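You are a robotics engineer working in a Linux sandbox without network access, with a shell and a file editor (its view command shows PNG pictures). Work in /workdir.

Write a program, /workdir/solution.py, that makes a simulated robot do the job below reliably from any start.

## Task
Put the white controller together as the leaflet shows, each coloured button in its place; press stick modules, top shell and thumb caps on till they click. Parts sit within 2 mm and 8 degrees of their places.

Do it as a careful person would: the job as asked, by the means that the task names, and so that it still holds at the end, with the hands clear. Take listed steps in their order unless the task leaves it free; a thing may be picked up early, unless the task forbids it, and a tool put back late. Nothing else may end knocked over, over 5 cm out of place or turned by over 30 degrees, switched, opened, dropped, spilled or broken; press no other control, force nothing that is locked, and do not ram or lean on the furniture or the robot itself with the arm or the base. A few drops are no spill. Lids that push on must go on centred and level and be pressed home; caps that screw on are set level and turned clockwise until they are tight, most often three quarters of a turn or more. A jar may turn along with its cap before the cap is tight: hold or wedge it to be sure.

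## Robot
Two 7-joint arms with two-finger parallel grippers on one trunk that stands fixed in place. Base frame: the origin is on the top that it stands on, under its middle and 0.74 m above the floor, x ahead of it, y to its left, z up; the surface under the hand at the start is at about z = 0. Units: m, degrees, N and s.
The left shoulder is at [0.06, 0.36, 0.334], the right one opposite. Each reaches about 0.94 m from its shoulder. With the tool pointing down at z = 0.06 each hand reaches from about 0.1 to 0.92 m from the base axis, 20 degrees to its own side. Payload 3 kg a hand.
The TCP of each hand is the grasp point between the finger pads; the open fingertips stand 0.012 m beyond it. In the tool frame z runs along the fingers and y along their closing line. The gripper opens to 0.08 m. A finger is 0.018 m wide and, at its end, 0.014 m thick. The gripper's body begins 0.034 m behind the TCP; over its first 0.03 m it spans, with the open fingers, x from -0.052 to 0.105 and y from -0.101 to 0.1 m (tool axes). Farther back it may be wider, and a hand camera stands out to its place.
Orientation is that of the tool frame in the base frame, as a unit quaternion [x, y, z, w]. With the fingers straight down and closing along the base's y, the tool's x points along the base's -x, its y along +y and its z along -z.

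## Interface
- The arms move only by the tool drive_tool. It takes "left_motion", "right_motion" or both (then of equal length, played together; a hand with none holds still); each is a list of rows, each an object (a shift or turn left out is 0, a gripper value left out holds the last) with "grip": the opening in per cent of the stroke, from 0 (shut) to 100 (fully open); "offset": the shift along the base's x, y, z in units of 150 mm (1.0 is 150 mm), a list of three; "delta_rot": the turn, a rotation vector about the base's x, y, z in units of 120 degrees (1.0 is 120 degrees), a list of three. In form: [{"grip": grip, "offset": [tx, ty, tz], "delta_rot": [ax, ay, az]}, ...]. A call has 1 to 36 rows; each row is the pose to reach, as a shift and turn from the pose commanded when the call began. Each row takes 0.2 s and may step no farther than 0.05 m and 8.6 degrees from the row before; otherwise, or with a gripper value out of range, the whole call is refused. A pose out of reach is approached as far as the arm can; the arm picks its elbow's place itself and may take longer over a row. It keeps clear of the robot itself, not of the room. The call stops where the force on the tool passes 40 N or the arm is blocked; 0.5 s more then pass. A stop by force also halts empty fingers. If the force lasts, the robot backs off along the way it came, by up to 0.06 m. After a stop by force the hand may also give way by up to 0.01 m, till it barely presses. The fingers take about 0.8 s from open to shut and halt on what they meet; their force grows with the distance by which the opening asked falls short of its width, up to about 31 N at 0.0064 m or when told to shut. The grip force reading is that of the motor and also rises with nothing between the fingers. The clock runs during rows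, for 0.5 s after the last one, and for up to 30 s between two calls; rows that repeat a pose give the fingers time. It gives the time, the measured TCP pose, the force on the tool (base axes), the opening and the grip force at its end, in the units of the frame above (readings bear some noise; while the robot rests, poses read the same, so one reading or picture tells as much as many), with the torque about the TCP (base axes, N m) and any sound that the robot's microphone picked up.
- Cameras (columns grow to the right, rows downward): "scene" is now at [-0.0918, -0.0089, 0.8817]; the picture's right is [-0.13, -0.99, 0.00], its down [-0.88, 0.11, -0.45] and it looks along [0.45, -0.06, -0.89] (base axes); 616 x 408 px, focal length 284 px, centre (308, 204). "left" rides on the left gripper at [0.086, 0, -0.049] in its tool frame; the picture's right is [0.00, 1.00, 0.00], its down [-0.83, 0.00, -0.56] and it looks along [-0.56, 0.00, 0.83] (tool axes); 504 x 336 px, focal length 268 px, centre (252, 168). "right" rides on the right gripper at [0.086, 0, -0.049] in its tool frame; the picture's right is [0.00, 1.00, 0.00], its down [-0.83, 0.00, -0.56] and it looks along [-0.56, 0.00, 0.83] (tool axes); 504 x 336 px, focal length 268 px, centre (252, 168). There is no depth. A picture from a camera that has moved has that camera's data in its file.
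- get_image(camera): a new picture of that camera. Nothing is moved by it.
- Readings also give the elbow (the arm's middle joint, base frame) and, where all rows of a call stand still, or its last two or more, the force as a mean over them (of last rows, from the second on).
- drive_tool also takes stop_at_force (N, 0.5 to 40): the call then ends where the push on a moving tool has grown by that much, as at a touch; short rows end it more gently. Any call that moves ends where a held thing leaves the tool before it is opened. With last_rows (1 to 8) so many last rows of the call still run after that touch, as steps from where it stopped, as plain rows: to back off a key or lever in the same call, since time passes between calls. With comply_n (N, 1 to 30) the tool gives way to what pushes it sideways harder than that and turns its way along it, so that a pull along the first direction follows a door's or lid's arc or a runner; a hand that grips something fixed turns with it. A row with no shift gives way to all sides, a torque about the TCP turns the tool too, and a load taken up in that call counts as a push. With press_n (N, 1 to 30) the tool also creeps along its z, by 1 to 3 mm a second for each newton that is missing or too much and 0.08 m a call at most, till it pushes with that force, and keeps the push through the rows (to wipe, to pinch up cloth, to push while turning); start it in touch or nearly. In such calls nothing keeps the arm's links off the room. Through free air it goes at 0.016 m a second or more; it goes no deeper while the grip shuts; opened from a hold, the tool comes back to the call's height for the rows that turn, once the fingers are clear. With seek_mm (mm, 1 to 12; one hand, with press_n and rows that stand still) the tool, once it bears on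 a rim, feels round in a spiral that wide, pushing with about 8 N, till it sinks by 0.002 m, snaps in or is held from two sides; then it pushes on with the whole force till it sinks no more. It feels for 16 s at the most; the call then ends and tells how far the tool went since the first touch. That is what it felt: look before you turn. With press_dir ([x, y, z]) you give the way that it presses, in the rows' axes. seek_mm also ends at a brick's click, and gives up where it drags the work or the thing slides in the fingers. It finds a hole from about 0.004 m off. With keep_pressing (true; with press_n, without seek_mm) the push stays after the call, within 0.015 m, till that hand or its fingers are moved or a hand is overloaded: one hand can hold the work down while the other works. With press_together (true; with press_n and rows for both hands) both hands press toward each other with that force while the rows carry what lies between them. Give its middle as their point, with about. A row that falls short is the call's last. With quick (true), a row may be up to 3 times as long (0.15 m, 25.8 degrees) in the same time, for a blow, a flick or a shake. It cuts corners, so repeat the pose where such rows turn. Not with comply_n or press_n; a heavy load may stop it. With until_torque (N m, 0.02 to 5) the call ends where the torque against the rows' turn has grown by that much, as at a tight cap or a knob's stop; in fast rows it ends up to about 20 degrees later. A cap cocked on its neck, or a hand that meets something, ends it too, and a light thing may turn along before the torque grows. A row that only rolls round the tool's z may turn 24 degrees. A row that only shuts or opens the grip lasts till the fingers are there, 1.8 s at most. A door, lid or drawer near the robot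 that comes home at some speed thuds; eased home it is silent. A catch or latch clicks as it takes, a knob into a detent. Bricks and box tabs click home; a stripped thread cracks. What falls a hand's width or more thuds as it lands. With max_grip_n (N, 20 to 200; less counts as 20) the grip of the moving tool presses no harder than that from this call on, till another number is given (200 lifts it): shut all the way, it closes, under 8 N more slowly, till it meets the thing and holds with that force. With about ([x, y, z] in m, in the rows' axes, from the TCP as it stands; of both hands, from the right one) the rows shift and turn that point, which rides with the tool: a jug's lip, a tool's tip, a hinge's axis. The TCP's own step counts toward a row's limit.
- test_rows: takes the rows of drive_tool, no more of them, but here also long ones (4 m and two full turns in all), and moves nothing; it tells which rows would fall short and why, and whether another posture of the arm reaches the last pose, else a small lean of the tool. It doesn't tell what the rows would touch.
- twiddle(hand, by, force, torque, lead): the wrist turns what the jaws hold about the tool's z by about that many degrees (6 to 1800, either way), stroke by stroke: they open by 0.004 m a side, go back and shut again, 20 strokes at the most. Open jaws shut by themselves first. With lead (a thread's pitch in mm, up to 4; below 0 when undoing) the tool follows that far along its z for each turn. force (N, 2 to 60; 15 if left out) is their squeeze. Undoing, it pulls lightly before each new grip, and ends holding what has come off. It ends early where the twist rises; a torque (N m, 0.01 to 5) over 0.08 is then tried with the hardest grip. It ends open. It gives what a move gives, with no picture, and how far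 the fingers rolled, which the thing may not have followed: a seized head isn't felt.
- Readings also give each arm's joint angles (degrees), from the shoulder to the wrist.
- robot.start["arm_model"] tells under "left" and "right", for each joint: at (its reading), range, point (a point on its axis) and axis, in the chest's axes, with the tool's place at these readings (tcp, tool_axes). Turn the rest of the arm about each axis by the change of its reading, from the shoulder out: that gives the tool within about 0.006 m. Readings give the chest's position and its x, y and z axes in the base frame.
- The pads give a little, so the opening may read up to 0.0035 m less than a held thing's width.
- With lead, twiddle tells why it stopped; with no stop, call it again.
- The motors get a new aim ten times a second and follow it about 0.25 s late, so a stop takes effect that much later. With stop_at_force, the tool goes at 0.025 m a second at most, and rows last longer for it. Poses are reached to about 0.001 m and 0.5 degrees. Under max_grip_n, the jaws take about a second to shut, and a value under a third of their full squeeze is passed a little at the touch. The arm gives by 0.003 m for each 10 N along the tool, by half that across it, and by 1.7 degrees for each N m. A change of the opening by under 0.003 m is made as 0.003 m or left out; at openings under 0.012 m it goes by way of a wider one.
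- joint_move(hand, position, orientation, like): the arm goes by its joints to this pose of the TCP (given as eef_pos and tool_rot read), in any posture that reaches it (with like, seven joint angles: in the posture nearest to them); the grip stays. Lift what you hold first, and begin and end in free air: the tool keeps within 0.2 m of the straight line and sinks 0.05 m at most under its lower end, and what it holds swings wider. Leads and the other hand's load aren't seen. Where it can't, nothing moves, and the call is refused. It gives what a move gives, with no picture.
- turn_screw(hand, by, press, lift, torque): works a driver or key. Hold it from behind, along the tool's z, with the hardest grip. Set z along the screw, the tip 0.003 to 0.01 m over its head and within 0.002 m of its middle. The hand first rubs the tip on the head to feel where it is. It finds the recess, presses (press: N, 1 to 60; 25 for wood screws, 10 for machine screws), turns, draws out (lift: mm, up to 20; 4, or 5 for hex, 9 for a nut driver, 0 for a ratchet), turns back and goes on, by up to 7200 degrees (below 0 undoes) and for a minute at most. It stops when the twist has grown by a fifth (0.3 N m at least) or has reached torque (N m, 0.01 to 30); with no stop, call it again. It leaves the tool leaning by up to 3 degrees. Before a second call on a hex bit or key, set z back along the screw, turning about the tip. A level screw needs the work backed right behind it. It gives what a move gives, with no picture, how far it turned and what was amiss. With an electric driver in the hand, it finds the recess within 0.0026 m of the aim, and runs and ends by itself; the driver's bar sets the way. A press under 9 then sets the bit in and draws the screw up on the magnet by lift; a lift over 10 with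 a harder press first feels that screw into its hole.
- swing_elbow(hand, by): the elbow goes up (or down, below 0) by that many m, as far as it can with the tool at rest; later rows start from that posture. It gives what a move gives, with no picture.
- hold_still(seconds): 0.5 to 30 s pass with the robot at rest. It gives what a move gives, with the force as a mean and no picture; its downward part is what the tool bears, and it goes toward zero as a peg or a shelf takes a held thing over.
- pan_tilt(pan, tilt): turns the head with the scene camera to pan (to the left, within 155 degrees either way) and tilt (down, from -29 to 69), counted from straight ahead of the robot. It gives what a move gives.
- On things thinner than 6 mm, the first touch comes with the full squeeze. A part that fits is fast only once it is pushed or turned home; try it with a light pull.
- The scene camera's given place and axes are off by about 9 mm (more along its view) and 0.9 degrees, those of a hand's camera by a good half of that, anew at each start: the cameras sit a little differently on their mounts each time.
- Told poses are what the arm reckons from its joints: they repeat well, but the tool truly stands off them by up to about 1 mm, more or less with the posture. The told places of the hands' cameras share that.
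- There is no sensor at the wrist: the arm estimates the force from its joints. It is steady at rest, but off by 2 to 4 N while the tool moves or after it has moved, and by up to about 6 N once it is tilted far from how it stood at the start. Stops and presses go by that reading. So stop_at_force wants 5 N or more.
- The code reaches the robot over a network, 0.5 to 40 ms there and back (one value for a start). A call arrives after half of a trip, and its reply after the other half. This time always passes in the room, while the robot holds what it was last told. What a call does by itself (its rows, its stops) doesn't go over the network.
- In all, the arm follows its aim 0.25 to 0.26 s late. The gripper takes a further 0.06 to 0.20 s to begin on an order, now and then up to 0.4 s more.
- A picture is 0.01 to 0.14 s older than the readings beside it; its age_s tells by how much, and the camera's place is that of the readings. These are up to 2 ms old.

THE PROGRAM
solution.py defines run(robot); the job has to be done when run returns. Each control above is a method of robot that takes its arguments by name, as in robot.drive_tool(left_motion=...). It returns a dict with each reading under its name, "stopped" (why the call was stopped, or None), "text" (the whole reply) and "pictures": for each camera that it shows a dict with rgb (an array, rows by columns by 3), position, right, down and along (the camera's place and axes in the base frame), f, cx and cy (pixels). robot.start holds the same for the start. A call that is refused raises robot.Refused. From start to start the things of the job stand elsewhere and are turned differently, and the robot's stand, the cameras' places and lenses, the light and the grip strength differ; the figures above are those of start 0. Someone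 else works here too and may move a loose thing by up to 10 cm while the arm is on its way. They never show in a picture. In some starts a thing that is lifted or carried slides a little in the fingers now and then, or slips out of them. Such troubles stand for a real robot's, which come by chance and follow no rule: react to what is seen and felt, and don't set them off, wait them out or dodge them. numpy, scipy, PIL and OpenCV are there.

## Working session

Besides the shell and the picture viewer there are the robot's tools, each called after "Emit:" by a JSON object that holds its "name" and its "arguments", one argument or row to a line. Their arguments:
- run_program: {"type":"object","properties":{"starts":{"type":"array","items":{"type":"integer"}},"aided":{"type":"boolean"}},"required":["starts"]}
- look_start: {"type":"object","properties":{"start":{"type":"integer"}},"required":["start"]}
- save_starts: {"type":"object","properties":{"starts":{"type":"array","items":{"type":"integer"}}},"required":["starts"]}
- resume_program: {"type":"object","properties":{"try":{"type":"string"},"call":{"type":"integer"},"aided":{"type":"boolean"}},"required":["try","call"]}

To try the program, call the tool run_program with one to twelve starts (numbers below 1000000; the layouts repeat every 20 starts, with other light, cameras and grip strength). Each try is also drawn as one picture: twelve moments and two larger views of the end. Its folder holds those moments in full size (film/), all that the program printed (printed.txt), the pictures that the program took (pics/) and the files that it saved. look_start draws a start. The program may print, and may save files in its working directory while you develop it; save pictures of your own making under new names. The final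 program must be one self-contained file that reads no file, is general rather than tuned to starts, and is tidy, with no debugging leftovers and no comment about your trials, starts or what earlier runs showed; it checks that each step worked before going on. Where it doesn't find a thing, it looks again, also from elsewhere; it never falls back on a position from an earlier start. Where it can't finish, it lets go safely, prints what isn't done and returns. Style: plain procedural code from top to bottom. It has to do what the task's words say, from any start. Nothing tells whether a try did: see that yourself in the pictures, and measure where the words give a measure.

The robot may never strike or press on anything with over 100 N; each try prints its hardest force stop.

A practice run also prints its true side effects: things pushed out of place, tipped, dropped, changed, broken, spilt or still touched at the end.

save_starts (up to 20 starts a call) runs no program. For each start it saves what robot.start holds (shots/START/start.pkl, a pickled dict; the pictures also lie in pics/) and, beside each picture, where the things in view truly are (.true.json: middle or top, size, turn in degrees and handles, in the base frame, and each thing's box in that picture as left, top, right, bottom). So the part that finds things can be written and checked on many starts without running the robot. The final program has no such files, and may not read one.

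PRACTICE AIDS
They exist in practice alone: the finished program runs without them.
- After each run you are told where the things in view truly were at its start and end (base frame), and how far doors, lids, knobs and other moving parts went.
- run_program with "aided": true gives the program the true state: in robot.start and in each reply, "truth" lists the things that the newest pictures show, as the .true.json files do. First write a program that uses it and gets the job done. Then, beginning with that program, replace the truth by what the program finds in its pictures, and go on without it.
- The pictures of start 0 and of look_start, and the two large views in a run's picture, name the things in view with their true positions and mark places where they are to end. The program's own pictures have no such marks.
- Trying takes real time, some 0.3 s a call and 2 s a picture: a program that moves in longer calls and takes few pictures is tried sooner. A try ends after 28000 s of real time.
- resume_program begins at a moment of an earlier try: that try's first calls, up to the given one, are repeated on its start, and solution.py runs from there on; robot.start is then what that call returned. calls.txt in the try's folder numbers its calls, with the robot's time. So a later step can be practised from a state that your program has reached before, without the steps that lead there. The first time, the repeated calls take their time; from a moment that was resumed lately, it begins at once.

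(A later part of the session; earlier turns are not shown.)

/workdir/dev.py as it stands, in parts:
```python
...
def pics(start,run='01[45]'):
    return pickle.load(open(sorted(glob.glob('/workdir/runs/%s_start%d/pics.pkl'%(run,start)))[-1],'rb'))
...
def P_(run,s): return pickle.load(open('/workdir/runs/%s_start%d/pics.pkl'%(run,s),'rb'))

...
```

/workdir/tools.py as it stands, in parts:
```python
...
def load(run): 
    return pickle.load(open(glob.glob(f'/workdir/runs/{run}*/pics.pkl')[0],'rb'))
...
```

```bash
cd /workdir && cat lg.sh; ./lg.sh 031 58 | cut -c1-200 | head -150
```

```text
#!/bin/bash
# lg.sh run start [from-pattern] [to-pattern]
f=$(ls -d runs/$1_start$2)/log.txt
grep -v '^      #' $f | grep -v '^  way 0 0$' | awk "/${3:-.}/,/${4:-NOTHING}/" | cut -c1-180
  way -1.1 joints [338, 338, 338, 420, 420, 420] j3 6
  way -1.1 joints [330, 330, 330, 191, 191, 191] j3 5
  way -1.1 joints [191, 191, 191, 191, 191, 191] j3 1
  way -1.1 joints [191, 191, 191, 191, 191, 191] j3 1
  way -1.1 joints [191, 191, 191, 420, 420, 420] j3 -0
  way -1.1 joints [420, 420, 420, 191, 191, 191] j3 -1
  way -1.1 joints [191, 191, 191, 191, 191, 191] j3 0
shells [(array([292.72,  27.17,   7.  ]), np.float64(-89.37931511892202), np.float64(0.35307268440138395)), (array([290.75,  26.31,   7.  ]), np.float64(-88.92764906936632), np.flo
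  way -1.1 joints [191, 191, 191, 107, 107, 107] j3 -1
  way 0.0 rows [107, 107, 107, 99, 99, 99] j3 -0
  way 0.0 rows [99, 99, 99, 107, 107, 107] j3 2
  way 0.0 rows [107, 107, 107, 99, 99, 99] j3 9
  way 0.1 rows [99, 99, 99, 107, 107, 107] j3 12
cal left [288.15  29.71   6.75] -90.49461723774647 0.5964334590359851
  way -1.1 joints [107, 107, 107, 374, 374, 374] j3 17
  way -1.1 joints [374, 374, 374, 374, 374, 374] j3 1
leaflet [466.07  28.17   2.06] 0.5826254113979026
  way -1.1 joints [374, 374, 374, 187, 187, 187] j3 3
dots 0.8655713419323932 (0, 1, 2, 3) 0.33685658190582357
  way -1.1 joints [187, 187, 187, 420, 420, 420] j3 -0
  way -1.1 joints [420, 420, 420, 106, 106, 106] j3 -7
  way 0.0 rows [106, 106, 106, 99, 99, 99] j3 1
  way 0.0 rows [99, 99, 99, 106, 106, 106] j3 8
  way 0.0 rows [106, 106, 106, 99, 99, 99] j3 15
  way 0.8 joints [99, 99, 99, 106, 106, 106] j3 16
cal right [288.76  29.83   7.78] -90.89063442790065 0.5959706118340241
  found top shell [347.64 209.86  16.42] tilt 0 score 0.71
  found board [233.41 214.51  10.32] tilt 0 score 0.67
  found button pad [ 398.18 -230.87   10.42] tilt 0 score 0.60
  found battery [ 336.33 -114.09   11.27] tilt 0 score 0.59
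  found cap [207.61 -97.92  14.47] tilt 0 score 0.62
  found direction pad [ 276.53 -243.35   15.21] tilt 25 score 0.55
  found cap [ 208.96 -147.91   14.47] tilt 0 score 0.50
  found orange button [441.67 192.11   4.66] tilt 88 score 0.56
  found module [243.1  -91.31  15.01] tilt 90 score 0.47
  found motor [436.31 135.15  12.12] tilt 0 score 0.44
  found motor [ 413.08 -119.39   19.17] tilt 0 score 0.43
  found module [ 265.26 -148.76   18.27] tilt 0 score 0.42
  found teal button [424.55  28.18  15.77] tilt 0 score 0.48
  found purple button [359.65 -38.86  15.77] tilt 0 score 0.36
  found yellow button [402.54 -38.3   15.77] tilt 0 score 0.28
STEP battery t=89
  plan battery right direct [ 336.33 -114.09   23.27    0.      0.      0.     73.65] 56
  way 0.0 rows [106, 106, 106, 63, 63, 63] j3 5
  seen battery [ 334.61 -114.29   11.27] moved [-1.72 -0.2   0.  ] tilt 0.0 yaw 163 score 0.69
  plan battery right direct [ 334.59 -114.32   23.27    0.      0.      0.     73.39] 56
  taken 0.78 [-0.15 -0.19 -0.04] gap 45.1
  way 0.0 rows [33, 59, 59, 70, 70, 70] j3 -7
  LOST
  way -1.1 joints [82, 117, 117, 191, 191, 191] j3 7
  way -1.1 joints [191, 191, 191, 191, 191, 191] j3 -0
  way -1.1 joints [191, 191, 191, 191, 191, 191] j3 3
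  way -1.1 joints [191, 191, 191, 420, 420, 420] j3 2
  way -1.1 joints [420, 420, 420, 191, 191, 191] j3 -1
  way -1.1 joints [191, 191, 191, 191, 191, 191] j3 1
  assembly 0.45 [0.88 0.2  0.29] 0.01
  way -1.1 joints [191, 191, 191, 117, 117, 106] j3 2
  way 0.0 rows [106, 106, 106, 96, 96, 96] j3 6
  way 0.0 rows [96, 96, 96, 106, 106, 106] j3 6
  assembly 0.58 [-0.79 -0.04 -0.37] 0.15
  stray battery [248.91  29.31  18.64] tilt 37 score 0.65
  found top shell [347.43 209.73  16.42] tilt 0 score 0.69
  found board [233.85 213.88  10.32] tilt 0 score 0.65
  found button pad [ 397.49 -231.43   10.42] tilt 0 score 0.53
  found teal button [424.09  27.06  15.77] tilt 0 score 0.70
  found cap [207.45 -98.67  14.47] tilt 0 score 0.60
  found purple button [360.46 -39.69  15.77] tilt 0 score 0.65
  found direction pad [ 275.12 -244.58   12.6 ] tilt 29 score 0.52
  found cap [ 207.23 -148.47   14.47] tilt 0 score 0.53
  found motor [ 412.39 -120.33   19.17] tilt 0 score 0.45
  found orange button [441.61 191.44   4.47] tilt 93 score 0.52
  found module [243.84 -90.78  15.59] tilt 85 score 0.43
  found motor [436.68 134.44  12.12] tilt 0 score 0.41
  found module [ 263.49 -149.33   18.27] tilt 0 score 0.37
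  found yellow button [399.88 -40.35  15.77] tilt 0 score 0.39
  found battery [248.91  29.31  18.64] tilt 37 score 0.65
  NO PLAN
  way -1.1 joints [106, 106, 106, 191, 191, 191] j3 14
  way -1.1 joints [191, 191, 191, 191, 191, 191] j3 4
  way -1.1 joints [191, 191, 191, 420, 420, 420] j3 2
  way -1.1 joints [420, 420, 420, 191, 191, 191] j3 -7
  way -1.1 joints [191, 191, 191, 191, 191, 191] j3 -0
  way -1.1 joints [191, 191, 191, 191, 191, 191] j3 1
  assembly 0.52 [-0.34  1.1  -0.35] 0.34
  way -1.1 joints [191, 191, 191, 106, 106, 106] j3 1
  way 0.0 rows [106, 106, 106, 96, 96, 96] j3 1
  way 0.7 rows [96, 96, 96, 130, 106, 106] j3 9
  assembly 0.57 [ 0.45 -0.83  0.2 ] -0.55
  stray battery [250.28  29.04  14.54] tilt 20 score 0.50
  found top shell [348.32 210.62  16.42] tilt 0 score 0.75
  found board [234.28 215.36  10.32] tilt 0 score 0.59
  found button pad [ 398.52 -229.73   10.42] tilt 0 score 0.53
  found direction pad [ 275.37 -242.71   13.62] tilt 28 score 0.48
  found orange button [442.16 193.08   4.46] tilt 92 score 0.58
  found purple button [360.2  -38.01  15.77] tilt 0 score 0.57
  found cap [ 210.07 -147.34   14.47] tilt 0 score 0.49
  found cap [209.09 -97.23  14.47] tilt 0 score 0.47
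  found module [ 264.17 -147.92   18.27] tilt 0 score 0.47
  found motor [435.06 135.88  12.12] tilt 0 score 0.44
  found module [244.48 -90.32  15.09] tilt 90 score 0.42
  found motor [ 414.45 -118.41   19.17] tilt 0 score 0.39
  found yellow button [401.39 -37.55  15.77] tilt 0 score 0.43
  found teal button [421.02  29.1   15.71] tilt 180 score 0.30
  found battery [250.28  29.04  14.54] tilt 20 score 0.50
  NO PLAN
  DRAG [250.28  29.04  35.46   0.     0.     0.   180.  ] [-28.   0.]
  way 0.0 rows [106, 106, 106, 55, 55, 47] j3 20
  way -1.1 joints [55, 90, 90, 191, 191, 191] j3 18
  way -1.1 joints [191, 191, 191, 191, 191, 191] j3 0
  way -1.1 joints [191, 191, 191, 191, 191, 191] j3 2
  way -1.1 joints [191, 191, 191, 420, 420, 420] j3 8
  way -1.1 joints [420, 420, 420, 191, 191, 191] j3 -1
  way -1.1 joints [191, 191, 191, 191, 191, 191] j3 -0
  assembly 0.43 [-0.23  0.17 -0.22] 0.37
  way -1.1 joints [191, 191, 191, 106, 106, 106] j3 6
  way 0.0 rows [106, 106, 106, 96, 96, 96] j3 3
  way 0.0 rows [96, 96, 96, 106, 106, 106] j3 6
  assembly 0.60 [-0.26 -0.3  -0.4 ] 0.00
  stray battery [244.07  29.43  16.19] tilt 24 score 0.73
  found top shell [347.65 209.44  16.42] tilt 0 score 0.71
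  found board [233.78 214.08  10.32] tilt 0 score 0.70
  found teal button [421.23  28.16  15.77] tilt 0 score 0.73
  found button pad [ 398.6  -231.36   10.42] tilt 0 score 0.51
  found cap [ 208.72 -148.87   14.47] tilt 0 score 0.55
  found direction pad [ 276.38 -244.17   16.18] tilt 24 score 0.51
  found orange button [442.02 191.88   4.04] tilt 86 score 0.60
  found module [ 264.67 -149.72   18.27] tilt 0 score 0.51
  found motor [ 412.76 -119.93   19.17] tilt 0 score 0.48
  found cap [207.74 -98.73  14.47] tilt 0 score 0.48
  found motor [436.4  134.84  12.12] tilt 0 score 0.48
  found yellow button [400.48 -39.85  15.77] tilt 0 score 0.51
  found purple button [360.   -39.69  15.77] tilt 0 score 0.49
  found module [237.05 -95.62  13.4 ] tilt 98 score 0.42
  found battery [244.07  29.43  16.19] tilt 24 score 0.73
  NO PLAN
  DRAG [ 244.07   29.43   38.05    0.      0.      0.   -180.  ] [-28.   0.]
  way 0.0 rows [106, 106, 106, 55, 55, 50] j3 14
  way -1.1 joints [53, 90, 90, 191, 191, 191] j3 10
  way -1.1 joints [191, 191, 191, 191, 191, 191] j3 0
  way -1.1 joints [191, 191, 191, 420, 420, 420] j3 -2
  way -1.1 joints [420, 420, 420, 191, 191, 191] j3 -3
  way -1.1 joints [191, 191, 191, 191, 191, 191] j3 1
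  way -1.1 joints [191, 191, 191, 191, 191, 191] j3 1
  assembly 0.45 [-0.38  0.59 -0.05] 0.25
  way -1.1 joints [191, 191, 191, 106, 106, 106] j3 -1
  way 0.0 rows [106, 106, 106, 96, 96, 96] j3 -0
  way 0.9 rows [96, 96, 96, 130, 106, 106] j3 10
  assembly 0.59 [ 0.71 -0.55  0.29] -0.58
  stray battery [238.16  29.45  15.42] tilt 18 score 0.71
  found top shell [347.42 209.94  16.42] tilt 0 score 0.72
```

```bash
cd /workdir && ./lg.sh 031 58 | grep -v '  way\|  found\|  assembly' | cut -c1-170 | sed -n 20,140p; grep -h "GUARD\|HARDEST" runs/031_start*/log.txt | head; for s in 53 55 56 58; do tail -3 runs/031_start$s/printed.txt; done
```

```text
  stray battery [238.16  29.45  15.42] tilt 18 score 0.71
  plan battery right move [224.16  29.63  21.74  -0.   -11.     0.   179.27] 51
  seen battery [238.34  28.36  15.39] moved [ 0.18 -1.1  -0.03] tilt 17.6 yaw 89 score 0.63
  NO PLAN
  DRAG [238.34  28.36  35.76   0.     0.     0.   180.  ] [-27.66   4.38]
  stray battery [236.    29.9   14.52] tilt 17 score 0.79
  plan battery left move [ 224.     30.06   21.4     0.      0.      0.   -180.76] 51
  seen battery [235.98  29.54  15.12] moved [-0.02 -0.37  0.59] tilt 16.7 yaw 89 score 0.73
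  plan battery left move [ 221.98   29.73   21.61    0.    -11.      0.   -180.79] 51
  taken 0.73 [0.03 0.24 0.01] gap 45.1
  put down [ 334.34 -171.09   22.88   -0.    -27.71    0.   -180.  ] tilt 0.0
  held 0.82 [-0.02  0.31  0.03] [-0.01  0.14  0.24]
  plan battery left direct [ 345.86 -171.35   23.27    0.      0.      0.   -180.08] 56
  seen battery [ 345.64 -171.64   11.27] moved [-0.21 -0.29  0.  ] tilt 0.0 yaw 90 score 0.77
  plan battery left direct [ 345.62 -171.64   23.27    0.      0.      0.   -179.82] 56
  taken 0.70 [ 0.24 -0.23  0.07] gap 45.1
  held 0.65 [ 0.23 -0.07  0.04] [ 0.01  0.23 -0.48]
  SEEK [-0.68  0.18  0.1 ]
  CHECK battery 0.81 [-0.08  0.22  0.09] [ 1.04 -0.04  0.34] False 0.81 0.55
STEP motor t=608
  plan motor right direct [432.   135.42  30.25   0.     0.     0.    -4.48] 30
  seen motor [437.27 135.64  12.12] moved [ 5.27  0.22 -7.03] tilt 0.0 yaw 130 score 0.53
  plan motor right direct [436.76 135.68  23.22   0.     0.     0.    -2.87] 30
  taken 0.54 [-1.3  -0.16 -0.02] gap 18.9
  held 0.67 [-0.03 -0.03  0.01] [-0.09 -0.16 -0.24]
  CHECK motor 0.61 [-0.3  -0.69  0.41] [-2.7   0.59  2.72] False 0.61 0.43
STEP motor t=655
  plan motor left direct [ 412.46 -120.7    30.27    0.      0.      0.     17.07] 30
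  seen motor [ 423.65 -117.92   19.17] moved [11.2   2.78  0.  ] tilt 0.0 yaw 157 score 0.10
  stray motor [311.46 136.58  10.46] tilt 156 score 0.13
  stray motor [271.24  92.2    8.28] tilt 65 score 0.20
  stray motor [314.48 129.23  11.52] tilt 143 score 0.20
  in place motor 0.58 0.81 [0.47 0.96 0.53] 1.7
  plan motor right direct [359.27 -89.27  30.27   0.     0.     0.   175.54] 30
  seen motor [358.8  -88.95  19.17] moved [-0.47  0.31  0.  ] tilt 0.0 yaw 39 score 0.55
  plan motor right direct [358.83 -88.98  30.27   0.     0.     0.   171.05] 30
  taken 0.60 [-0.81 -0.06  0.01] gap 18.9
  LOST
  stray motor [316.31 -50.19  20.27] tilt 20 score 0.41
  plan motor left move [318.36 -54.73  24.7   -0.   -11.     0.   -65.74] 30
  seen motor [316.54 -48.63  19.17] moved [ 0.23  1.56 -1.1 ] tilt 0.0 yaw 4 score 0.45
  plan motor left direct [316.67 -48.74  30.27   0.     0.     0.   -55.38] 30
  taken 0.50 [ 0.43 -0.31  0.05] gap 18.9
  held 0.59 [-0.06  0.11  0.06] [-0.1  -0.12 -0.63]
  CHECK motor 0.55 [0.35 0.59 1.12] [-0.86 -1.62  0.43] False 0.55 0.47
STEP board t=867
  plan board right move [233.85 217.28  20.47   0.     0.     0.   108.79] 56.3
  swing refused 54.208640231192895
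  seen board [234.22 213.2   10.32] moved [-0.07 -2.11  0.  ] tilt 0.0 yaw 109 score 0.46
  plan board right move [233.71 215.13  20.47   0.     0.     0.   108.8 ] 56.3
  taken 0.46 [-1.58 -0.56 -0.16] gap 44.8
  put down [228.02 187.87  20.07   0.     0.     0.   240.  ] tilt 0.0
  held 0.50 [-0.22  0.01  0.04] [-0.3  -0.27 -0.14]
  plan board right direct [238.84 206.39  20.17   0.     0.     0.    60.  ] 56.3
  seen board [228.76 189.09  10.32] moved [-0.27  0.14  0.  ] tilt 0.0 yaw -120 score 0.37
  plan board right direct [237.92 205.69  20.17   0.     0.     0.    59.81] 56.3
  taken 0.48 [-0.3   0.03 -0.3 ] gap 45.5
  held 0.55 [ 0.18 -0.02 -0.27] [-0.01  0.15 -0.01]
  CHECK board 0.54 [0.66 0.25 0.24] [-0.8  -0.19  0.45] False 0.54 0.38
STEP module t=947
  plan module left direct [ 264.24 -147.74   25.27    0.      0.      0.    -90.65] 26
  seen module [ 263.33 -150.23   18.27] moved [-0.91 -2.49  0.  ] tilt 0.0 yaw -1 score 0.60
  plan module left direct [ 263.31 -150.28   25.27    0.      0.      0.    -90.97] 26
  taken 0.54 [0.24 0.01 0.02] gap 14.8
  carrier board 0.60 [-0.1   0.18  0.2 ] 0.42
  held 0.51 [0.17 0.02 0.01] [-0.03 -0.13  0.29]
STEP module t=984
  NO PLAN
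  carrier board 0.61 [0.23 0.47 0.33] -0.74
  stray module [308.92  30.65  16.03] tilt 116 score 0.35
  NO PLAN
  DRAG [308.92  30.65  40.8    0.     0.     0.   180.  ] [28.  0.]
  carrier board 0.58 [ 0.24  0.05 -0.38] -0.19
  stray module [301.4   37.61  10.92] tilt 91 score 0.31
  NO PLAN
  carrier board 0.59 [ 0.33  0.19 -0.02] -0.32
  stray module [309.58  29.89  18.26] tilt 124 score 0.31
  NO PLAN
  DRAG [309.58  29.89  43.82   0.     0.     0.   180.  ] [28.  0.]
  carrier board 0.58 [-0.1   0.04 -0.13] 0.11
  stray module [301.5   37.04  11.37] tilt 96 score 0.31
  NO PLAN
  carrier board 0.59 [-0.    0.    0.06] -0.10
  stray module [309.46  30.37  15.91] tilt 117 score 0.34
  NO PLAN
  DRAG [309.46  30.37  40.81   0.     0.     0.   180.  ] [28.  0.]
  carrier board 0.59 [-0.01 -0.02 -0.2 ] 0.11
  in place motor 0.57 0.81 [0.42 0.17 0.12] 1.6
  in place motor 0.52 0.83 [-0.06 -0.63  0.36] 1.9
  plan module left move [ 243.27  -91.3    23.99   -0.    -22.      0.   -143.38] 26
  seen module [242.86 -93.11  14.88] moved [-1.41 -2.56 -0.03] tilt 88.7 yaw 38 score 0.51
  plan module left move [ 241.87  -93.87   24.04   -0.    -22.      0.   -142.49] 26
  taken 0.42 [0.08 0.13 0.01] gap 15.2
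  put down [ 306.59 -138.87   22.61   -0.     51.      0.    -90.  ] tilt 15.709628633361323
  held 0.54 [ 0.15 -0.19 -0.01] [-0.03 -0.06  0.15]
  plan module left direct [ 306.85 -133.16   25.27    0.      0.      0.    -89.93] 26
  seen module [ 307.18 -133.96   18.27] moved [ 0.34 -0.8   0.  ] tilt 0.0 yaw -0 score 0.60
  plan module left direct [ 307.19 -133.95   25.27    0.      0.      0.    -90.48] 26
  taken 0.53 [ 0.61  0.05 -0.01] gap 14.8
  carrier board 0.60 [-0.09  0.45  0.38] 0.11
  held 0.52 [-0.11 -0.01  0.03] [-0.04 -0.19  0.47]
STEP direction pad t=1485
  plan direction pad left move [ 274.9  -245.55   21.2     0.      0.      0.   -108.04] 34
  seen direction pad [ 275.25 -250.16   13.18] moved [ 0.97 -3.12 -0.43] tilt 20.6 yaw 74 score 0.52
  plan direction pad left move [ 275.22 -250.6    20.8     0.      0.      0.   -105.67] 34
  taken 0.36 [ 0.01  0.12 -0.  ] gap 23.7
  put down [ 287.8  -208.92   23.9    -0.    -20.16    0.   -150.  ] tilt 0.0
  held 0.42 [-0.05  0.24 -0.01] [ 0.14  0.06 -0.91]
  plan direction pad left direct [ 285.93 -209.29   25.27    0.      0.      0.   -149.99] 34
  seen direction pad [ 286.17 -208.86   16.52] moved [0.24 0.43 0.  ] tilt 0.0 yaw 29 score 0.55
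  plan direction pad left direct [ 286.14 -208.79   25.27    0.      0.      0.   -151.15] 34
  taken 0.57 [-0.14  0.08  0.01] gap 23.3
  carrier board 0.57 [-0.18  0.9   0.83] -0.03
  held 0.49 [0.18 0.04 0.03] [-0.07  0.09  0.07]
  carrier board 0.54 [-0.32  0.53  0.44] -0.41
  CHECK direction pad 0.52 [-0.58 -0.47 -0.5 ] [-0.65  0.98  0.29] False 0.52 0.46
STEP button pad t=1540
  plan button pad left direct [ 398.28 -229.74   22.27    0.      0.      0.   -101.64] 49.4
  seen button pad [ 396.93 -230.08   10.42] moved [-1.35 -0.34  0.  ] tilt 0.0 yaw 79 score 0.62
  plan button pad left direct [ 396.93 -230.07   22.27    0.      0.      0.   -100.91] 49.4
  taken 0.60 [-0.48  0.06 -0.04] gap 38.5
```

```bash
cd /workdir && cat rg.sh audit.py; ./rg.sh 031 58 447 454 | cut -c1-220; cat dev.py
```

```text
#!/bin/bash
# rg.sh run start from_call to_call
awk -v a=$3 -v b=$4 '/^      #/{n=substr($1,2)+0} n>=a && n<=b' runs/$1_start$2/log.txt | grep -v '^  way 0 0$' | sed "s/{'stop_at_force': \([0-9]*\)}/s\1/; s/^      //; s/'stopped': 'stopped in r'/STOP/; s/  */ /g" | cut -c1-${5:-190}
import pickle,glob,sys,re,numpy as np
wrap=lambda a,p=360:(a+p/2)%p-p/2
SEATS={'controller battery':[(0,-3)],'rumble motor':[(-58.5,-48),(58.5,-48)],'controller board':[(0,0.22)],'stick module':[(-15,-13),(15,-13)],'direction pad':[(-42,4)],'button pad':[(42,4)],
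 'teal button':[(29.5,4)],'yellow button':[(42,16.5)],'purple button':[(54.5,4)],'orange button':[(42,-8.5)],'thumb cap':[(-15,-13),(15,-13)]}
PER={'controller battery':180,'rumble motor':360,'controller board':360,'stick module':90,'direction pad':90,'button pad':90}
for d in sorted(glob.glob('runs/%s_start*'%sys.argv[1]),key=lambda d:int(d.split('start')[1])):
    if len(sys.argv)>2 and d.split('start')[1] not in sys.argv[2:]: continue
    try: L=open(d+'/log.txt').read().splitlines()
    except FileNotFoundError: print(d,'no log'); continue
    step=None; notes=[]; snaps={}; n=0; touches=0
    for l in L:
        if l.startswith('STEP'): n+=1; step=l[5:].split(' t=')[0]; touches=0; hover=0
        tag=lambda s:notes.append('%s:%s'%(step,s))
        if "'snap" in l and l.split()[2] in('drive',): snaps[n,step]=1
        for k in ('GRASP FAILED','LOST','SLID','NO PLAN','STUCK','HARDEST','swing refused'):
            if k in l: tag(k if k!='HARDEST' else l.strip())
        if l.startswith('      #') and l.split()[2]=='touch':
            touches+=1
            if touches==2 or touches==4 or touches==8: tag('touch%d'%touches)
        if l.startswith('  SEEK'): tag('seek'+re.sub(r'\s+',' ',l[6:]))
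        if l.startswith('  seen') and float(l.split('score')[1])<0.4: tag('seen '+l.split('score')[1])
        if l.startswith('  found lower') or (l.startswith('  assembly') and float(l.split()[1])<0.3): tag('assembly lost')
        if re.search(r"'heard': '(?!snap)",l) and l.split()[2] in('drive','swing'): tag(re.search(r"'heard': '([^']*)",l).group(1))
        if l.startswith('      #') and "'stopped'" in l and (l.split()[2]=='swing' or l.split()[2]=='drive' and '{\'stop_at' not in l and 'press_n' not in l): tag('BUMP '+l.split()[0])
    surveys=sum(1 for a,b in zip(['']+L,L) if b.startswith('  found') and not a.startswith('  found'))
    print(d[5:],'snaps',len(snaps),'surveys',surveys,'|','; '.join(notes))
    P=pickle.load(open(d+'/pics.pkl','rb')); last={}; shell=None
    for p in P:
        for t in p['truth'] or []:
            if t['name']=='lower shell': shell=t
        for t in p['truth'] or []:
            if t['name'] in SEATS and shell and not any(h is not None for *_,h in p['things'] if _[0] in t['name']):
                a=np.radians(shell['yaw']); R=np.array([[np.cos(a),-np.sin(a)],[np.sin(a),np.cos(a)]])
                uv=R.T@(1000*(np.array(t['centre'][:2])-shell['centre'][:2]))+(0,-22.3)
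                for k,s in enumerate(SEATS[t['name']]):
                    if np.linalg.norm(uv-s)<7: last[t['name'],k]=(uv-s,1000*t['centre'][2],wrap(t['yaw']-shell['yaw'],PER.get(t['name'],1)),t['tilt'])
    if last: print('     ',' '.join('%s(%.0f,%.0f z%.0f y%.0f t%d)'%(k[0].split()[-1 if 'button' not in k[0][-6:] else 0][:4],*v[0],v[1],v[2],v[3]) for k,v in last.items() if np.linalg.norm(v[0])>1.7 or abs(v[2])>2.5 or v[3]>2 or 'motor' in k[0]),len(last))
#447 r drive s8 [234.2 214.4 25.1] err [ 0.5 -0.7 -0.4] F [0.1, 2.2, 0.9] gap 56.6 [ 52 41 20 113 -26 31 -19] 
#448 r drive s8 [233. 215.7 26.1] err [-0.2 -0.2 0.3] F [-0.2, 1.9, 0.7] gap 56.6 [ 52 40 20 113 -26 31 -19] 
#449 r drive s8 [234.2 215.4 24.8] err [ 0.5 -0.1 -0.6] F [-0.9, 1.5, 0.8] gap 56.6 [ 52 41 20 113 -26 31 -19] 
#450 r drive s8 [233.9 214.8 19.2] err [ 0.2 -0.7 0.3] F [0.6, 1.9, 0.6] gap 56.6 [ 52 41 20 113 -26 30 -18] 
#451 r drive [233.9 214.4 19.2] err [ 0.2 -1.1 0.3] F [0.8, 1.6, 0.8] gap 52.5 [ 52 41 20 113 -26 30 -19] {STOP}
#452 r drive [234. 214.7 20.1] err [0.1 0.3 0.2] F [0.8, 1.3, 1.0] gap 44.8 [ 52 41 20 113 -26 30 -19] 
 taken 0.46 [-1.58 -0.56 -0.16] gap 44.8
#454 r drive [234.4 215.2 30.2] err [0.5 0.8 0.3] F [-0.1, 1.0, 2.1] gap 44.8 [ 52 40 21 113 -26 31 -19] 
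 put down [228.02 187.87 20.07 0. 0. 0. 240. ] tilt 0.0
 way 1.4 joints [30, 90, 90, 90, 90, 32] j3 21
import glob
for _f in sorted(glob.glob('/workdir/src/[0a-y]_*.py')): exec(compile(open(_f).read(),_f,'exec'))
from tools import load, save, up, grid, survey, truth, gam
import time
np.set_printoptions(precision=2,suppress=True,linewidth=200)
def mkview(p,camera=None):
    camera=camera or p.get('cam','right')
    state.reading=p['read']
    if camera!='scene' and camera+'_eef_pos' not in p['read']:
        R=np.array([p['right'],p['down'],p['along']]).T@CAMERA[:3,:3].T
        state.reading={camera+'_eef_pos':np.array(p['position'])-R@CAMERA[:3,3]/1000,camera+'_tool_rot':[0,1,0,0],camera+'_finger_gap':0.08}
    return make_view(p,camera)
def overlay(view,items,k=4,g=0.6,crop=None,pad=15):
    im=up(gam(view.rgb,g),k).copy(); allp=[]
    for shape,pose in items:
        i,px,n=visible_edges(shape,inv(camera_of(view))@pose,view); allp.append(px)
        for u,v in px: cv2.circle(im,(int(round((u+.5)*k-.5)),int(round((v+.5)*k-.5))),0 if k<4 else 1,(255,0,0),-1)
    px=np.vstack(allp)
    if len(px)==0: return im[:10,:10]
    lo=np.maximum(px.min(0)-pad,0).astype(int)*k; hi=(px.max(0)+pad).astype(int)*k
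    if crop: c=px.mean(0).astype(int); lo=np.maximum(c-crop//2,0)*k; hi=lo+crop*k
    return np.ascontiguousarray(im[lo[1]:hi[1],lo[0]:hi[0]][::-1,::-1])
def residuals(shape,views,poses,names=None,reach=2.5):
    """per edge group: best dx,dy,dz,dr"""
    data={}
    for v,pose in zip(views,poses):
        T=inv(camera_of(v))@pose; i,px,n=visible_edges(shape,T,v)
        if len(i)<5: continue
        o,c=find_edges(v,px,n,reach); out=unit((shape.first[i]+shape.second[i])*[1,1,0])
        J=np.stack([((project(v,apply(T,shape.points[i]+0.01*d))-px)*n).sum(1)/0.01 for d in (np.eye(3)[0],np.eye(3)[1],np.eye(3)[2],out)],1)
        for g in np.unique(shape.group[i]):
            m=shape.group[i]==g; data.setdefault(g,[]).append(np.c_[J[m],o[m],c[m]])
    for g in sorted(data):
        if names is not None and g//100 not in names: continue
        D=np.vstack(data[g]); J,o,c=D[:,:4],D[:,4],D[:,5]; x=np.zeros(4)
        if len(D)<15: continue
        for s in (2,1,.6,.5,.5,.5):
            w=c/(1+((o-J@x)/s)**2)**2; x=np.linalg.solve(J.T@(J*w[:,None])+np.eye(4)*2,J.T@(w*o))
        print(g//100,'side' if g%100==99 else 'z%.1f'%((g%100-4)/2),len(D),'dx,dy,dz,dr',x,'q %.2f'%w.mean())
import pickle
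STARTS=(20,21,22,23,24,26,27,33,35,36,38)
def pics(start,run='01[45]'):
    return pickle.load(open(sorted(glob.glob('/workdir/runs/%s_start%d/pics.pkl'%(run,start)))[-1],'rb'))
def true_base(P):
    c=1000*np.array([t for t in truth(P) if t['name']=='lower shell'][0]['centre']); return flat(c[0]+22,c[1],7,-90)
def setup(s):
    c=pickle.load(open('/workdir/cal.pkl','rb'))[s]; state.mount.update(c['mount']); return pics(s),c['base']
def all_truth(s):
    T=truth(survey(s%20))
    return [t for t in T if 'leaflet' not in t['name'] and 'tray' not in t['name']]
KINDS=state.kinds=make_kinds()
def log(*a): print(*a)
NAMES={'rumble motor':'motor','controller battery':'battery','controller board':'board','stick module':'module','thumb cap':'cap'}
def tkind(t): return KINDS[NAMES.get(t['name'],t['name'])]
def prepared(s):
    P,state.base=setup(s); V=[mkview(p) for p in P if p['name']=='survey']
    state.white={'left':np.zeros(3),'right':np.zeros(3)}
    for h in SIDE: balance_white([v for v in V if v.camera==h])
    return P,V
def judge(found,T):
    out='';used=[]
    for f in found:
        d=[norm(middle_of(f)[:2]-1000*np.array(t['centre'][:2])) if tkind(t) is f.kind else 999 for t in T]; t=T[int(np.argmin(d))]
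        if min(d)<7:
            used.append(t); bad=abs(tilt_of(f.pose)-t['tilt'])>8
            if f.score<0.5 or bad: out+=' %s %.2f%s;'%(f.kind.name,f.score,' t%.0f/%d'%(tilt_of(f.pose),t['tilt']) if bad else '')
        else: out+=' FALSE %s %.2f %s;'%(f.kind.name,f.score,middle_of(f).round())
    for t in T:
        if 'lower' not in t['name'] and not any(t is u for u in used): out+=' MISSED %s %s t%d;'%(t['name'],np.round(1000*np.array(t['centre'])),t['tilt'])
    return out
ALL=[k for k in KINDS.values() for _ in range(2 if k.name in('motor','module','cap') else 1) if k.name!='lower shell']
def restore(p):
    state.mount.update(p['mount']); state.white=dict(p['white']); state.base=p['base']; state.leaflet=p['leaflet']; state.load=None
    state.things=[]
    for n,pose,seated,held in p['things']:
        t=Record(kind=KINDS[n],pose=pose,seated=seated,checked=False); state.things.append(t)
        if held is not None: t.held=held; state.load=t
    state.reading=p['read']; state.aim={h:tool_pose(h) for h in SIDE}; state.hand=p['cam']; state.failed=[]
    state.seats=make_seats([KINDS[c+' button'] for c in ('teal','yellow','purple','orange')])
    for s in state.seats:
        if s.parent is None or s.parent.filled:
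            near=[t for t in state.things[1:] if t.seated and t.kind is s.kind and norm(seat_pose(s)[:3,3]-t.pose[:3,3])<6]
            if near: s.filled=near[0]
    return mkview(p)
def P_(run,s): return pickle.load(open('/workdir/runs/%s_start%d/pics.pkl'%(run,s),'rb'))

state.arms=pickle.load(open('/workdir/shots/0/start.pkl','rb'))['arm_model']
```

```bash
cd /workdir && cat src/e_see.py
```

```text
# ---------------------------------------------------------------- finding things

def floor_at(points):
    """The height of the tray or the table under each point."""
    local = apply(inv(state.base), points) - TRAY_MIDDLE
    return state.base[2, 3] - TRAY_SIZE[2] * (np.abs(local[..., :2]) > TRAY_SIZE[:2] / 2).any(-1)


def pixels_of(view, points):
    return project(view, apply(inv(camera_of(view)), points))


def colour_field(view, blur=0.7):
    """The picture as log lightness, log red to green and log blue to green."""
    if ('colour', blur) not in view.fields:
        logs = np.log(cv2.GaussianBlur(view.rgb.astype(np.float32), (0, 0), blur) + 6)
        view.fields['colour', blur] = logs @ np.float32([[1 / 3, 1, 0], [1 / 3, -1, -1], [1 / 3, 0, 1]])
    return view.fields['colour', blur]


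def colours_of(view, points, blur=0.7):
    """The colours at the points, against the tray's; and which of them are in sight."""
    pixels = pixels_of(view, points)
    seen = lookup(view.free, pixels, cv2.BORDER_CONSTANT) > 0.99
    return lookup(colour_field(view, blur), pixels) - state.white[view.camera], seen


def balance_white(views):
    points = apply(state.base, [(u, v, 0) for u in range(-250, 251, 10) for v in range(-110, 121, 10)])
    samples = [colours[seen] for colours, seen in (colours_of(view, points) for view in views)]
    state.white[views[0].camera] = state.white[views[0].camera] + np.median(np.vstack(samples), 0)


def likeness(kind, colours, shaded=False):
    """How like the kind's the colours are, from 0 to 1; in the shade of the hand they are less sure."""
    shade, doubt = ((-0.3, 0, 0), (1.1, 0.09, 0.09)) if shaded else ((0, 0, 0), (0.4, 0.06, 0.06))
    misses = [norm((colours - colour - shade) / (doubt + norm(colour[1:]) * np.array([0, 0.17, 0.17])), axis=-1)
              for colour in kind.colours]
    return 1 / (1 + 0.25 * np.min(misses, 0) ** 2) ** 2


def colour_match(kind, views, pose):
    sights = [colours_of(view, apply(pose, kind.shape.inside)) for view in views]
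    samples = np.vstack([colours[seen] for colours, seen in sights])
    shaded = min(view.told[2, 3] for view in views) < 110
    return likeness(kind, samples.mean(0), shaded) if len(samples) > 20 else 0.0


def trust_in(kind, views, pose, match):
    """The score of a pose at which that share of edges is matched: the colours must be the kind's, and those of a
    marked part must grow warmer toward its mark."""
    score = match * colour_match(kind, views, pose) ** 0.5
    if kind.mark is not None:
        sights = [colours_of(view, apply(pose, kind.shape.inside)) for view in views]
        heights = kind.shape.inside[:, 2] - kind.shape.inside[:, 2].mean()
        warming = np.mean([colours @ (0, 1, -1) * heights * seen for colours, seen in sights])
        score *= np.interp(warming, (-0.2, 0.1), (0.6, 1))
    return score


def behind_leaflet(view, points):
    """Which of the points show against the leaflet or are hidden by it."""
    if state.leaflet is None:
        return np.zeros(points.shape[:-1], bool)
    eye, local = apply(inv(state.leaflet), camera_of(view)[:3, 3]), apply(inv(state.leaflet), points)
    share = eye[2] / np.maximum(eye[2] - local[..., 2], 1e-6)
    crossing = eye + (local - eye) * share[..., None]
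    return (abs(crossing[..., 0]) < LEAFLET_SIZE[0] / 2) & (crossing[..., 1] > 8) & (crossing[..., 1] < LEAFLET_SIZE[1])


def table_cells():
    """Points a little above the floor, 2 mm apart, in rows along the tray."""
    u, v = np.meshgrid(np.arange(-480, 560, 2.0), np.arange(-260, 320, 2.0))
    points = apply(state.base, np.dstack([u, v, 0 * u]))
    points[..., 2] = floor_at(points) + 9
    return points


def contrast_map(views, window, kind=None):
    """How much each cell stands out from the floor around it (in the kind's colour, if one is given)."""
    points = table_cells()
    total, weight = 0, 1e-3
    for view in views:
        colours, seen = colours_of(view, points, 1.0)
        seen &= ~behind_leaflet(view, points)
        coded = np.full(colours.shape, 128, np.uint8)
        for cells in (seen & (points[..., 2] == level) for level in np.unique(points[seen, 2])):
            coded[cells] = np.clip((colours[cells] - np.median(colours[cells], 0)) * 80 + 128.5, 0, 255)
        contrast = norm((coded - cv2.medianBlur(coded, window // 4 * 2 + 1).astype(float)) / 80 * [1, 3, 3], axis=2)
        share = seen * unit(camera_of(view)[:3, 3] - points)[..., 2] ** 4
        total = total + share * contrast ** 2 / (contrast ** 2 + 0.25 ** 2) * (likeness(kind, colours) if kind else 1)
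        weight = weight + share
    lines = [cv2.morphologyEx(total / weight, cv2.MORPH_OPEN, np.ones(size)) for size in ((1, window // 2), (window // 2, 1))]
    return total / weight - np.maximum(*lines)


def likely_spots(kind, views, contrast, known):
    """The places where a blob of this kind's size and colour stands out, best first, away from the known things."""
    points, contrast = table_cells(), contrast.copy()
    for thing in known:
        cells = np.zeros(contrast.shape, np.uint8)
        for cell in (points_of(thing) - points[0, 0]) @ state.base[:3, :2] / 2:
            cv2.circle(cells, cell.round().astype(int).tolist(), 5 if thing.kind.name == 'lower shell' else 2, 1, -1)
        contrast[ndimage.binary_fill_holes(cells)] = 0
    for hand in SIDE:
        contrast[norm((points - shoulder(hand))[..., :2], axis=2) < BODY_RADIUS - 10] = 0
    if state.leaflet is not None:
        across, _, out = np.moveaxis(apply(inv(state.leaflet), points), -1, 0)
        contrast[(abs(across) < LEAFLET_SIZE[0] / 2 + 5) & (out < 0)] = 0
    scale = 1 + np.sqrt(kind.shape.size[0] * kind.shape.size[1]) / 6
    blobs = cv2.GaussianBlur(contrast, (0, 0), scale) - cv2.GaussianBlur(contrast, (0, 0), 2 * scale)
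    peaks = (blobs == ndimage.maximum_filter(blobs, int(2 * scale))) & (blobs > 0.025)
    ranks = [blob * colour_match(kind, views, frame(spot - kind.shape.middle)) for spot, blob in zip(points[peaks], blobs[peaks])]
    return [points[peaks][k] for k in np.argsort(ranks)[::-1] if ranks[k] > 0.004]


def resting_poses(kind, spot):
    """The ways in which such a part can rest at the spot: on the tray, on the table or across the tray's edge."""
    shape, step = kind.shape, min(20, 340 / kind.shape.size.max())
    around = spot + np.c_[circle(shape.radius + 6), np.zeros(40)]
    floors = floor_at(around)
    turns = [(flat(0, 0, 0, yaw) @ frame(rotvec=(0, tilt, 0)) @ flat(0, 0, 0, roll), floor)
             for tilt in kind.tilts for yaw in np.arange(0, 360 if tilt % 180 else kind.period, step)
             for roll in range(0, kind.period if tilt % 180 else 1, 90) for floor in np.unique(floors)]
    if np.ptp(floors) and kind.name not in ('lower shell', 'top shell'):
        uphill = unit((around - spot).T @ (floors - floors.mean()))
        level = [turn for turn, floor in turns if floor == floors.min() and tilt_of(turn) < 1]
        for turn, angle in product(level, np.array([200, 400, 600, 800]) / shape.size[:2].min()):
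            side = max(np.r_[turn[:3, :2].T, -turn[:3, :2].T], key=uphill.dot)
            turns += [(frame(rotvec=np.cross(rising, [0, 0, angle])) @ turn, floors.min())
                      for rising in (uphill, side) if angle < 40]
    return [flat(*spot[:2], floor) @ frame(-apply(turn, shape.middle) * [1, 1, 0] - [0, 0, apply(turn, shape.sparse)[:, 2].min()]) @ turn
            for turn, floor in turns]


def match_at(kind, views, spot, radius, step=1.5, hints=()):
    """The best fit of such a part near the spot, as a thing with a score from 0 to 1."""
    views = [view for view in views if colours_of(view, spot[None])[1][0]]
    found, tried = [Record(kind=kind, pose=flat(*spot), score=0.0)], []
    for _, pose in scan(kind.shape, views, [*hints, *resting_poses(kind, spot)], radius, step) if views else ():
        level = tilt_of(pose) < 1
        alike = [other for other in tried if pose[:3, 2] @ other[:3, 2] > 0.95 and abs(pose[2, 3] - other[2, 3]) < 4
                 and level == (tilt_of(other) < 1)]
        if not alike and (level or len(tried) < 5):
            tried.append(pose)
            tilt = 0.3 if tilt_of(pose) % 180 < 1 else 4
            pose, match = fit_pose(kind.shape, views, pose, [3, 3, 0.3 + tilt / 4, tilt, tilt, 5], (3, 2, 1.5))
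            floor = floor_at(apply(pose, kind.shape.middle))
            if tilt_of(pose) < 5 and abs(pose[2, 3] - floor) < 2:
                pose = flat(*pose[:2, 3], floor, yaw_of(pose))
            points = apply(pose, kind.shape.sparse)
            likely = np.mean(points[:, 2] > floor_at(points) - 1.5) * (0.85 if tilt_of(pose) > 135 else 1)
            likely *= 0.92 if any(pose[:3, 2] @ hint[:3, 2] < -0.5 for hint in hints) else 1
            found.append(Record(kind=kind, pose=pose, score=likely * trust_in(kind, views, pose, match)))
    state.tries = found  #dev
    return max(found, key=lambda thing: thing.score)


def match_anyhow(kind, views, spot, radius, hints=()):
    """The best fit of such a part with its middle near the spot, at any height and leaning any way."""
    shape, step = kind.shape, 1 + kind.shape.radius / 35
    tries = [frame(spot + (0, 0, z) - apply(pose, shape.middle)) @ pose for pose in resting_poses(kind, spot) for z in (-4, 0, 4)]
    best = [pose for _, pose in scan(shape, views, tries, radius, step)[:6]]
    for lean in (20, 10, 5):
        tries = [nudged(pose, [0, 0, z, *turn, 0], shape.middle)
                 for pose in best for turn in [(0, 0), *circle(lean)[::5]] for z in (-lean / 4, 0, lean / 4)]
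        best = [pose for _, pose in scan(shape, views, tries, 3 * step, step)[:5]]
    fits = [fit_pose(shape, views, pose, [2, 2, 2, 6, 6, 6], SLOWLY[2:]) for pose in [*hints, *best]]
    found = [Record(kind=kind, pose=pose, score=trust_in(kind, views, pose, match)) for pose, match in fits]
    for thing, twin in product(found, state.things):
        if twin.seated and twin.kind.shape is shape and norm(middle_of(thing) - middle_of(twin)) < 0.6 * shape.size[0] + 2:
            thing.score = 0.0
    return max(found, key=lambda thing: thing.score)


def with_true_turn(kind, views, pose):
    """The pose, turned so that the kind's mark fits, if it has one."""
    if kind.mark is None:
        return pose
    fits = [fit_pose(kind.mark, views, pose @ flat(0, 0, 0, yaw), [1, 1, 1.2, 0, 0, 8], SLOWLY) for yaw in (-8, 0, 8)]
    return pose @ flat(0, 0, 0, yaw_of(inv(pose) @ max(fits, key=lambda fit: fit[1])[0]))


def outline_misses(kind, view, poses):
    """For each pose, how far the part's outline differs in form from its patch of colour in the view (pixels)."""
    ways = circle(1.0)
    rims = [pixels_of(view, apply(pose, kind.shape.points)) for pose in poses]
    (left, top), (right, bottom) = rims[0].min(0) - 5, rims[0].max(0) + 5
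    pixels = np.moveaxis(np.mgrid[left:right:0.25, top:bottom:0.25], 0, -1)
    hue = lookup(colour_field(view), pixels)[..., 1:] @ kind.colours[0, 1:]
    around = np.median(np.r_[hue[0], hue[-1], hue[:, 0], hue[:, -1]])
    patches = ndimage.label(hue >= 0.8 * around + 0.2 * np.percentile(hue, 85))[0]
    reach = (pixels[patches == np.bincount(patches[patches > 0]).argmax()] @ ways.T).max(0)
    smooth = np.c_[ways, ways ** 2, ways.prod(1)]
    return norm([reach - (rim @ ways.T).max(0) for rim in rims] @ (np.eye(len(ways)) - smooth @ pinv(smooth)), axis=1)


def right_way_round(kind, views, pose):
    """A button's pose or the same end for end, whichever fits better; its ends differ only by a bevel."""
    poses = [pose, pose @ frame((0, 0, kind.shape.size[2]), (180, 0, 0))]
    matches = np.array([fit_pose(kind.shape, views, pose, [1, 1, 1, 2, 2, 2], SLOWLY[4:])[1] for pose in poses])
    odds = matches ** (1 if 45 < tilt_of(pose) < 135 else 2.5) / sum(outline_misses(kind, view, poses) for view in views)
    log('  round %.2f' % np.log(odds[0] / odds[1]), 'tilt %.0f' % tilt_of(pose))  #dev
    return poses[np.argmax(odds * [0.8 if tilt_of(pose) > 135 else 1 for pose in poses])]


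def find_stray(kind, views):
    """The likeliest part of this kind lying on or beside the assembly."""
    cells = apply(state.things[0].pose, np.moveaxis(np.mgrid[-110:111:2, -104:57:2, 3:46:2], 0, -1))
    sights = [colours_of(view, cells.reshape(len(cells), -1, 3), 1.5) for view in views]
    alike = np.prod([np.where(seen, likeness(kind, colours, True), 0.3) for colours, seen in sights], 0).reshape(cells.shape[:3])
    for thing in state.things:
        if thing.seated and thing.kind is kind:
            alike[norm(cells - middle_of(thing), axis=3) < kind.shape.size.max() / 2] = 0
    scale = np.minimum(kind.shape.size[0] / 7, (6, 6, 2))
    blobs = ndimage.gaussian_filter(alike, scale) - ndimage.gaussian_filter(alike, 2 * scale) / 2
    peaks = blobs == ndimage.maximum_filter(blobs, 4 * scale + 1)
    spots = cells[peaks][np.argsort(-blobs[peaks])[:6 if kind.shape.radius < 40 else 2]]
    state.spots = spots  #dev
    return max((match_anyhow(kind, views, spot, 5 + 0.4 * kind.shape.radius) for spot in spots), key=lambda thing: thing.score)


def is_stray(thing):
    """True for a loose part that lies in the lower shell, on it or against it."""
    shell = state.things[0]
    return hidden(shell.kind.shape, apply(inv(shell.pose), points_of(thing)), np.array([0, 0, -1e6]), 70.0).any()


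def points_of(thing):
    return apply(thing.pose, thing.kind.shape.sparse)


def middle_of(thing):
    return apply(thing.pose, thing.kind.shape.middle)


def find_leaflet(views):
    """The leaflet's pose: x along its foot, y up the sheet, z out of its face."""
    width, height = LEAFLET_SIZE
    panels = [(x, y, 100.8, 88) for x in (-151.2, -50.4, 50.4, 151.2) for y in (141, 228.5)]
    panels += [(x, 52, 201.6, 90) for x in (-100.8, 100.8)]
    sheet = build([(box(width, height, 0, height / 2), -1, 0)] + [(box(w, h, x, y), 0, 0.1) for x, y, w, h in panels], 6.0)
    guess = state.base @ flat(0, 180, -TRAY_SIZE[2])
    tries = [guess @ flat(0, 0, 0, yaw) @ frame(rotvec=(62, 0, 0)) for yaw in range(-12, 13, 3)]
    return fit_pose(sheet, views, scan(sheet, views, tries, 120, 4, 300)[0][1], [5, 5, 0.3, 0.1, 0.3, 1])


def overlap(first, second):
    reach = sum(np.sort(thing.kind.shape.size)[1] for thing in (first, second)) / 2
    return norm((middle_of(first) - middle_of(second))[:2]) < 0.65 * reach


def find_parts(views, kinds, known):
    """The parts of these kinds (one entry for each part wanted) that the views show beside the known things."""
    candidates, contrast = [], contrast_map(views, 70)
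    for kind in sorted({kind.name: kind for kind in kinds}.values(), key=lambda kind: -kind.shape.radius):
        large, sure = kind.shape.radius > 40, [thing for thing in candidates if thing.score > 0.5]
        for spot in likely_spots(kind, views, contrast_map(views, 400, kind) if large else contrast, known + sure)[:2 if large else 24]:
            thing = match_at(kind, views, spot, *((40, 3) if large else (min(5 + 0.9 * kind.shape.radius, 20), 1.5)))
            if any(other.kind is kind and overlap(thing, other) for other in state.refuted):
                thing.score *= 0.4
            candidates.append(thing)
            if thing.score > 0.5 and not any(overlap(thing, other) for other in sure):
                sure.append(thing)
            if sum(other.kind is kind for other in sure) >= kinds.count(kind):
                break
    found = []
    state.candidates = candidates  #dev
    for thing in sorted(candidates, key=lambda thing: -thing.score * thing.kind.shape.radius ** 0.2):
        wanted = sum(other.kind is thing.kind for other in found) < kinds.count(thing.kind)
        if wanted and thing.score > 0.18 and not any(overlap(thing, other) for other in known + found):
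            found.append(thing)
    return found


def read_buttons(views):
    """The kinds of button that the leaflet's view from above shows left, top, right and bottom, or None."""
    kinds = [kind for name, kind in state.kinds.items() if name.endswith(' button')]
    hues = unit(np.array([kind.colours[0, 1:] for kind in kinds]))
    dots = np.array([(-8.6, 0, 0), (0, 8.6, 0), (8.6, 0, 0), (0, -8.6, 0)]) + (129.5, 64.5, 0)
    shifts = np.array([(x, y, 0) for x in range(-12, 13) for y in range(-12, 13)])
    readings = []
    for view in views:
        colours, seen = colours_of(view, apply(state.leaflet, shifts[:, None] + dots))
        for order in permutations(range(4)):
            alike = np.exp(8 * ((unit(colours[..., 1:]) * hues[list(order)]).sum(2) - 1))
            strength = norm(colours[..., 1:], axis=2) * alike * seen
            readings.append(((strength.min(1) + strength.mean(1) / 2).max(), order))
    (best, order), *others = sorted(readings, reverse=True)
    log('dots', best, order, max(score for score, other in others if other != order))  #dev
    clear = best > 0.3 and all(score < 0.85 * best for score, other in others if other != order)
    return [kinds[k] for k in order] if clear else None
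```

```bash
cd /workdir && cat > t40.py <<'E'
from dev import *
P=P_('031',58)
for i,p in enumerate(P):
    if 960<p['read']['t']<1500 and (i==0 or P[i-1]['name']!=p['name']): print(i,p['name'],p['cam'],round(p['read']['t']),p.get('call'))
E
python t40.py; python - <<'E'
import pickle
P=pickle.load(open('/workdir/runs/031_start58/pics.pkl','rb')); print(P[0].keys())
E
./lg.sh 031 58 | grep 'found module\|STEP mod\|NO PLAN\|plan module' | tail -32
```

```text
120 pick left 960 496
122 grasp left 968 503
123 hover left 972 506
125 survey left 988 518
130 close right 1017 541
133 survey right 1068 553
138 close left 1097 576
141 survey left 1139 584
146 close right 1168 607
149 survey right 1219 619
154 close left 1246 642
157 survey left 1287 650
162 close right 1315 673
165 survey right 1366 685
170 close left 1396 708
173 pick left 1435 716
175 grasp left 1442 723
176 put left 1450 727
177 pick left 1458 733
179 grasp left 1465 740
180 hover left 1469 743
182 pick left 1488 756
dict_keys(['position', 'right', 'down', 'along', 'f', 'cx', 'cy', 'age_s', 'rgb', 'name', 'cam', 'truth', 'call', 'mount', 'white', 'base', 'leaflet', 'things', 'read'])
  found module [ 264.67 -149.72   18.27] tilt 0 score 0.51
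  found module [237.05 -95.62  13.4 ] tilt 98 score 0.42
  NO PLAN
  found module [ 265.99 -148.84   18.27] tilt 0 score 0.39
  found module [237.14 -96.57  16.1 ] tilt 91 score 0.39
  NO PLAN
  found module [ 263.55 -149.4    18.27] tilt 0 score 0.41
  found module [243.97 -90.97  14.18] tilt 86 score 0.39
  found module [244.01 -90.92  14.34] tilt 85 score 0.42
  found module [ 261.96 -149.41   18.27] tilt 0 score 0.41
  found module [ 264.24 -147.74   18.27] tilt 0 score 0.58
  found module [160.24 188.53  15.35] tilt 43 score 0.44
STEP module t=947
  plan module left direct [ 264.24 -147.74   25.27    0.      0.      0.    -90.65] 26
  plan module left direct [ 263.31 -150.28   25.27    0.      0.      0.    -90.97] 26
STEP module t=984
  NO PLAN
  found module [308.92  30.65  16.03] tilt 116 score 0.35
  NO PLAN
  found module [301.4   37.61  10.92] tilt 91 score 0.31
  NO PLAN
  found module [309.58  29.89  18.26] tilt 124 score 0.31
  NO PLAN
  found module [301.5   37.04  11.37] tilt 96 score 0.31
  NO PLAN
  found module [309.46  30.37  15.91] tilt 117 score 0.34
  NO PLAN
  found module [244.27 -90.55  14.9 ] tilt 89 score 0.47
  plan module left move [ 243.27  -91.3    23.99   -0.    -22.      0.   -143.38] 26
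  plan module left move [ 241.87  -93.87   24.04   -0.    -22.      0.   -142.49] 26
  plan module left direct [ 306.85 -133.16   25.27    0.      0.      0.    -89.93] 26
  plan module left direct [ 307.19 -133.95   25.27    0.      0.      0.    -90.48] 26
```

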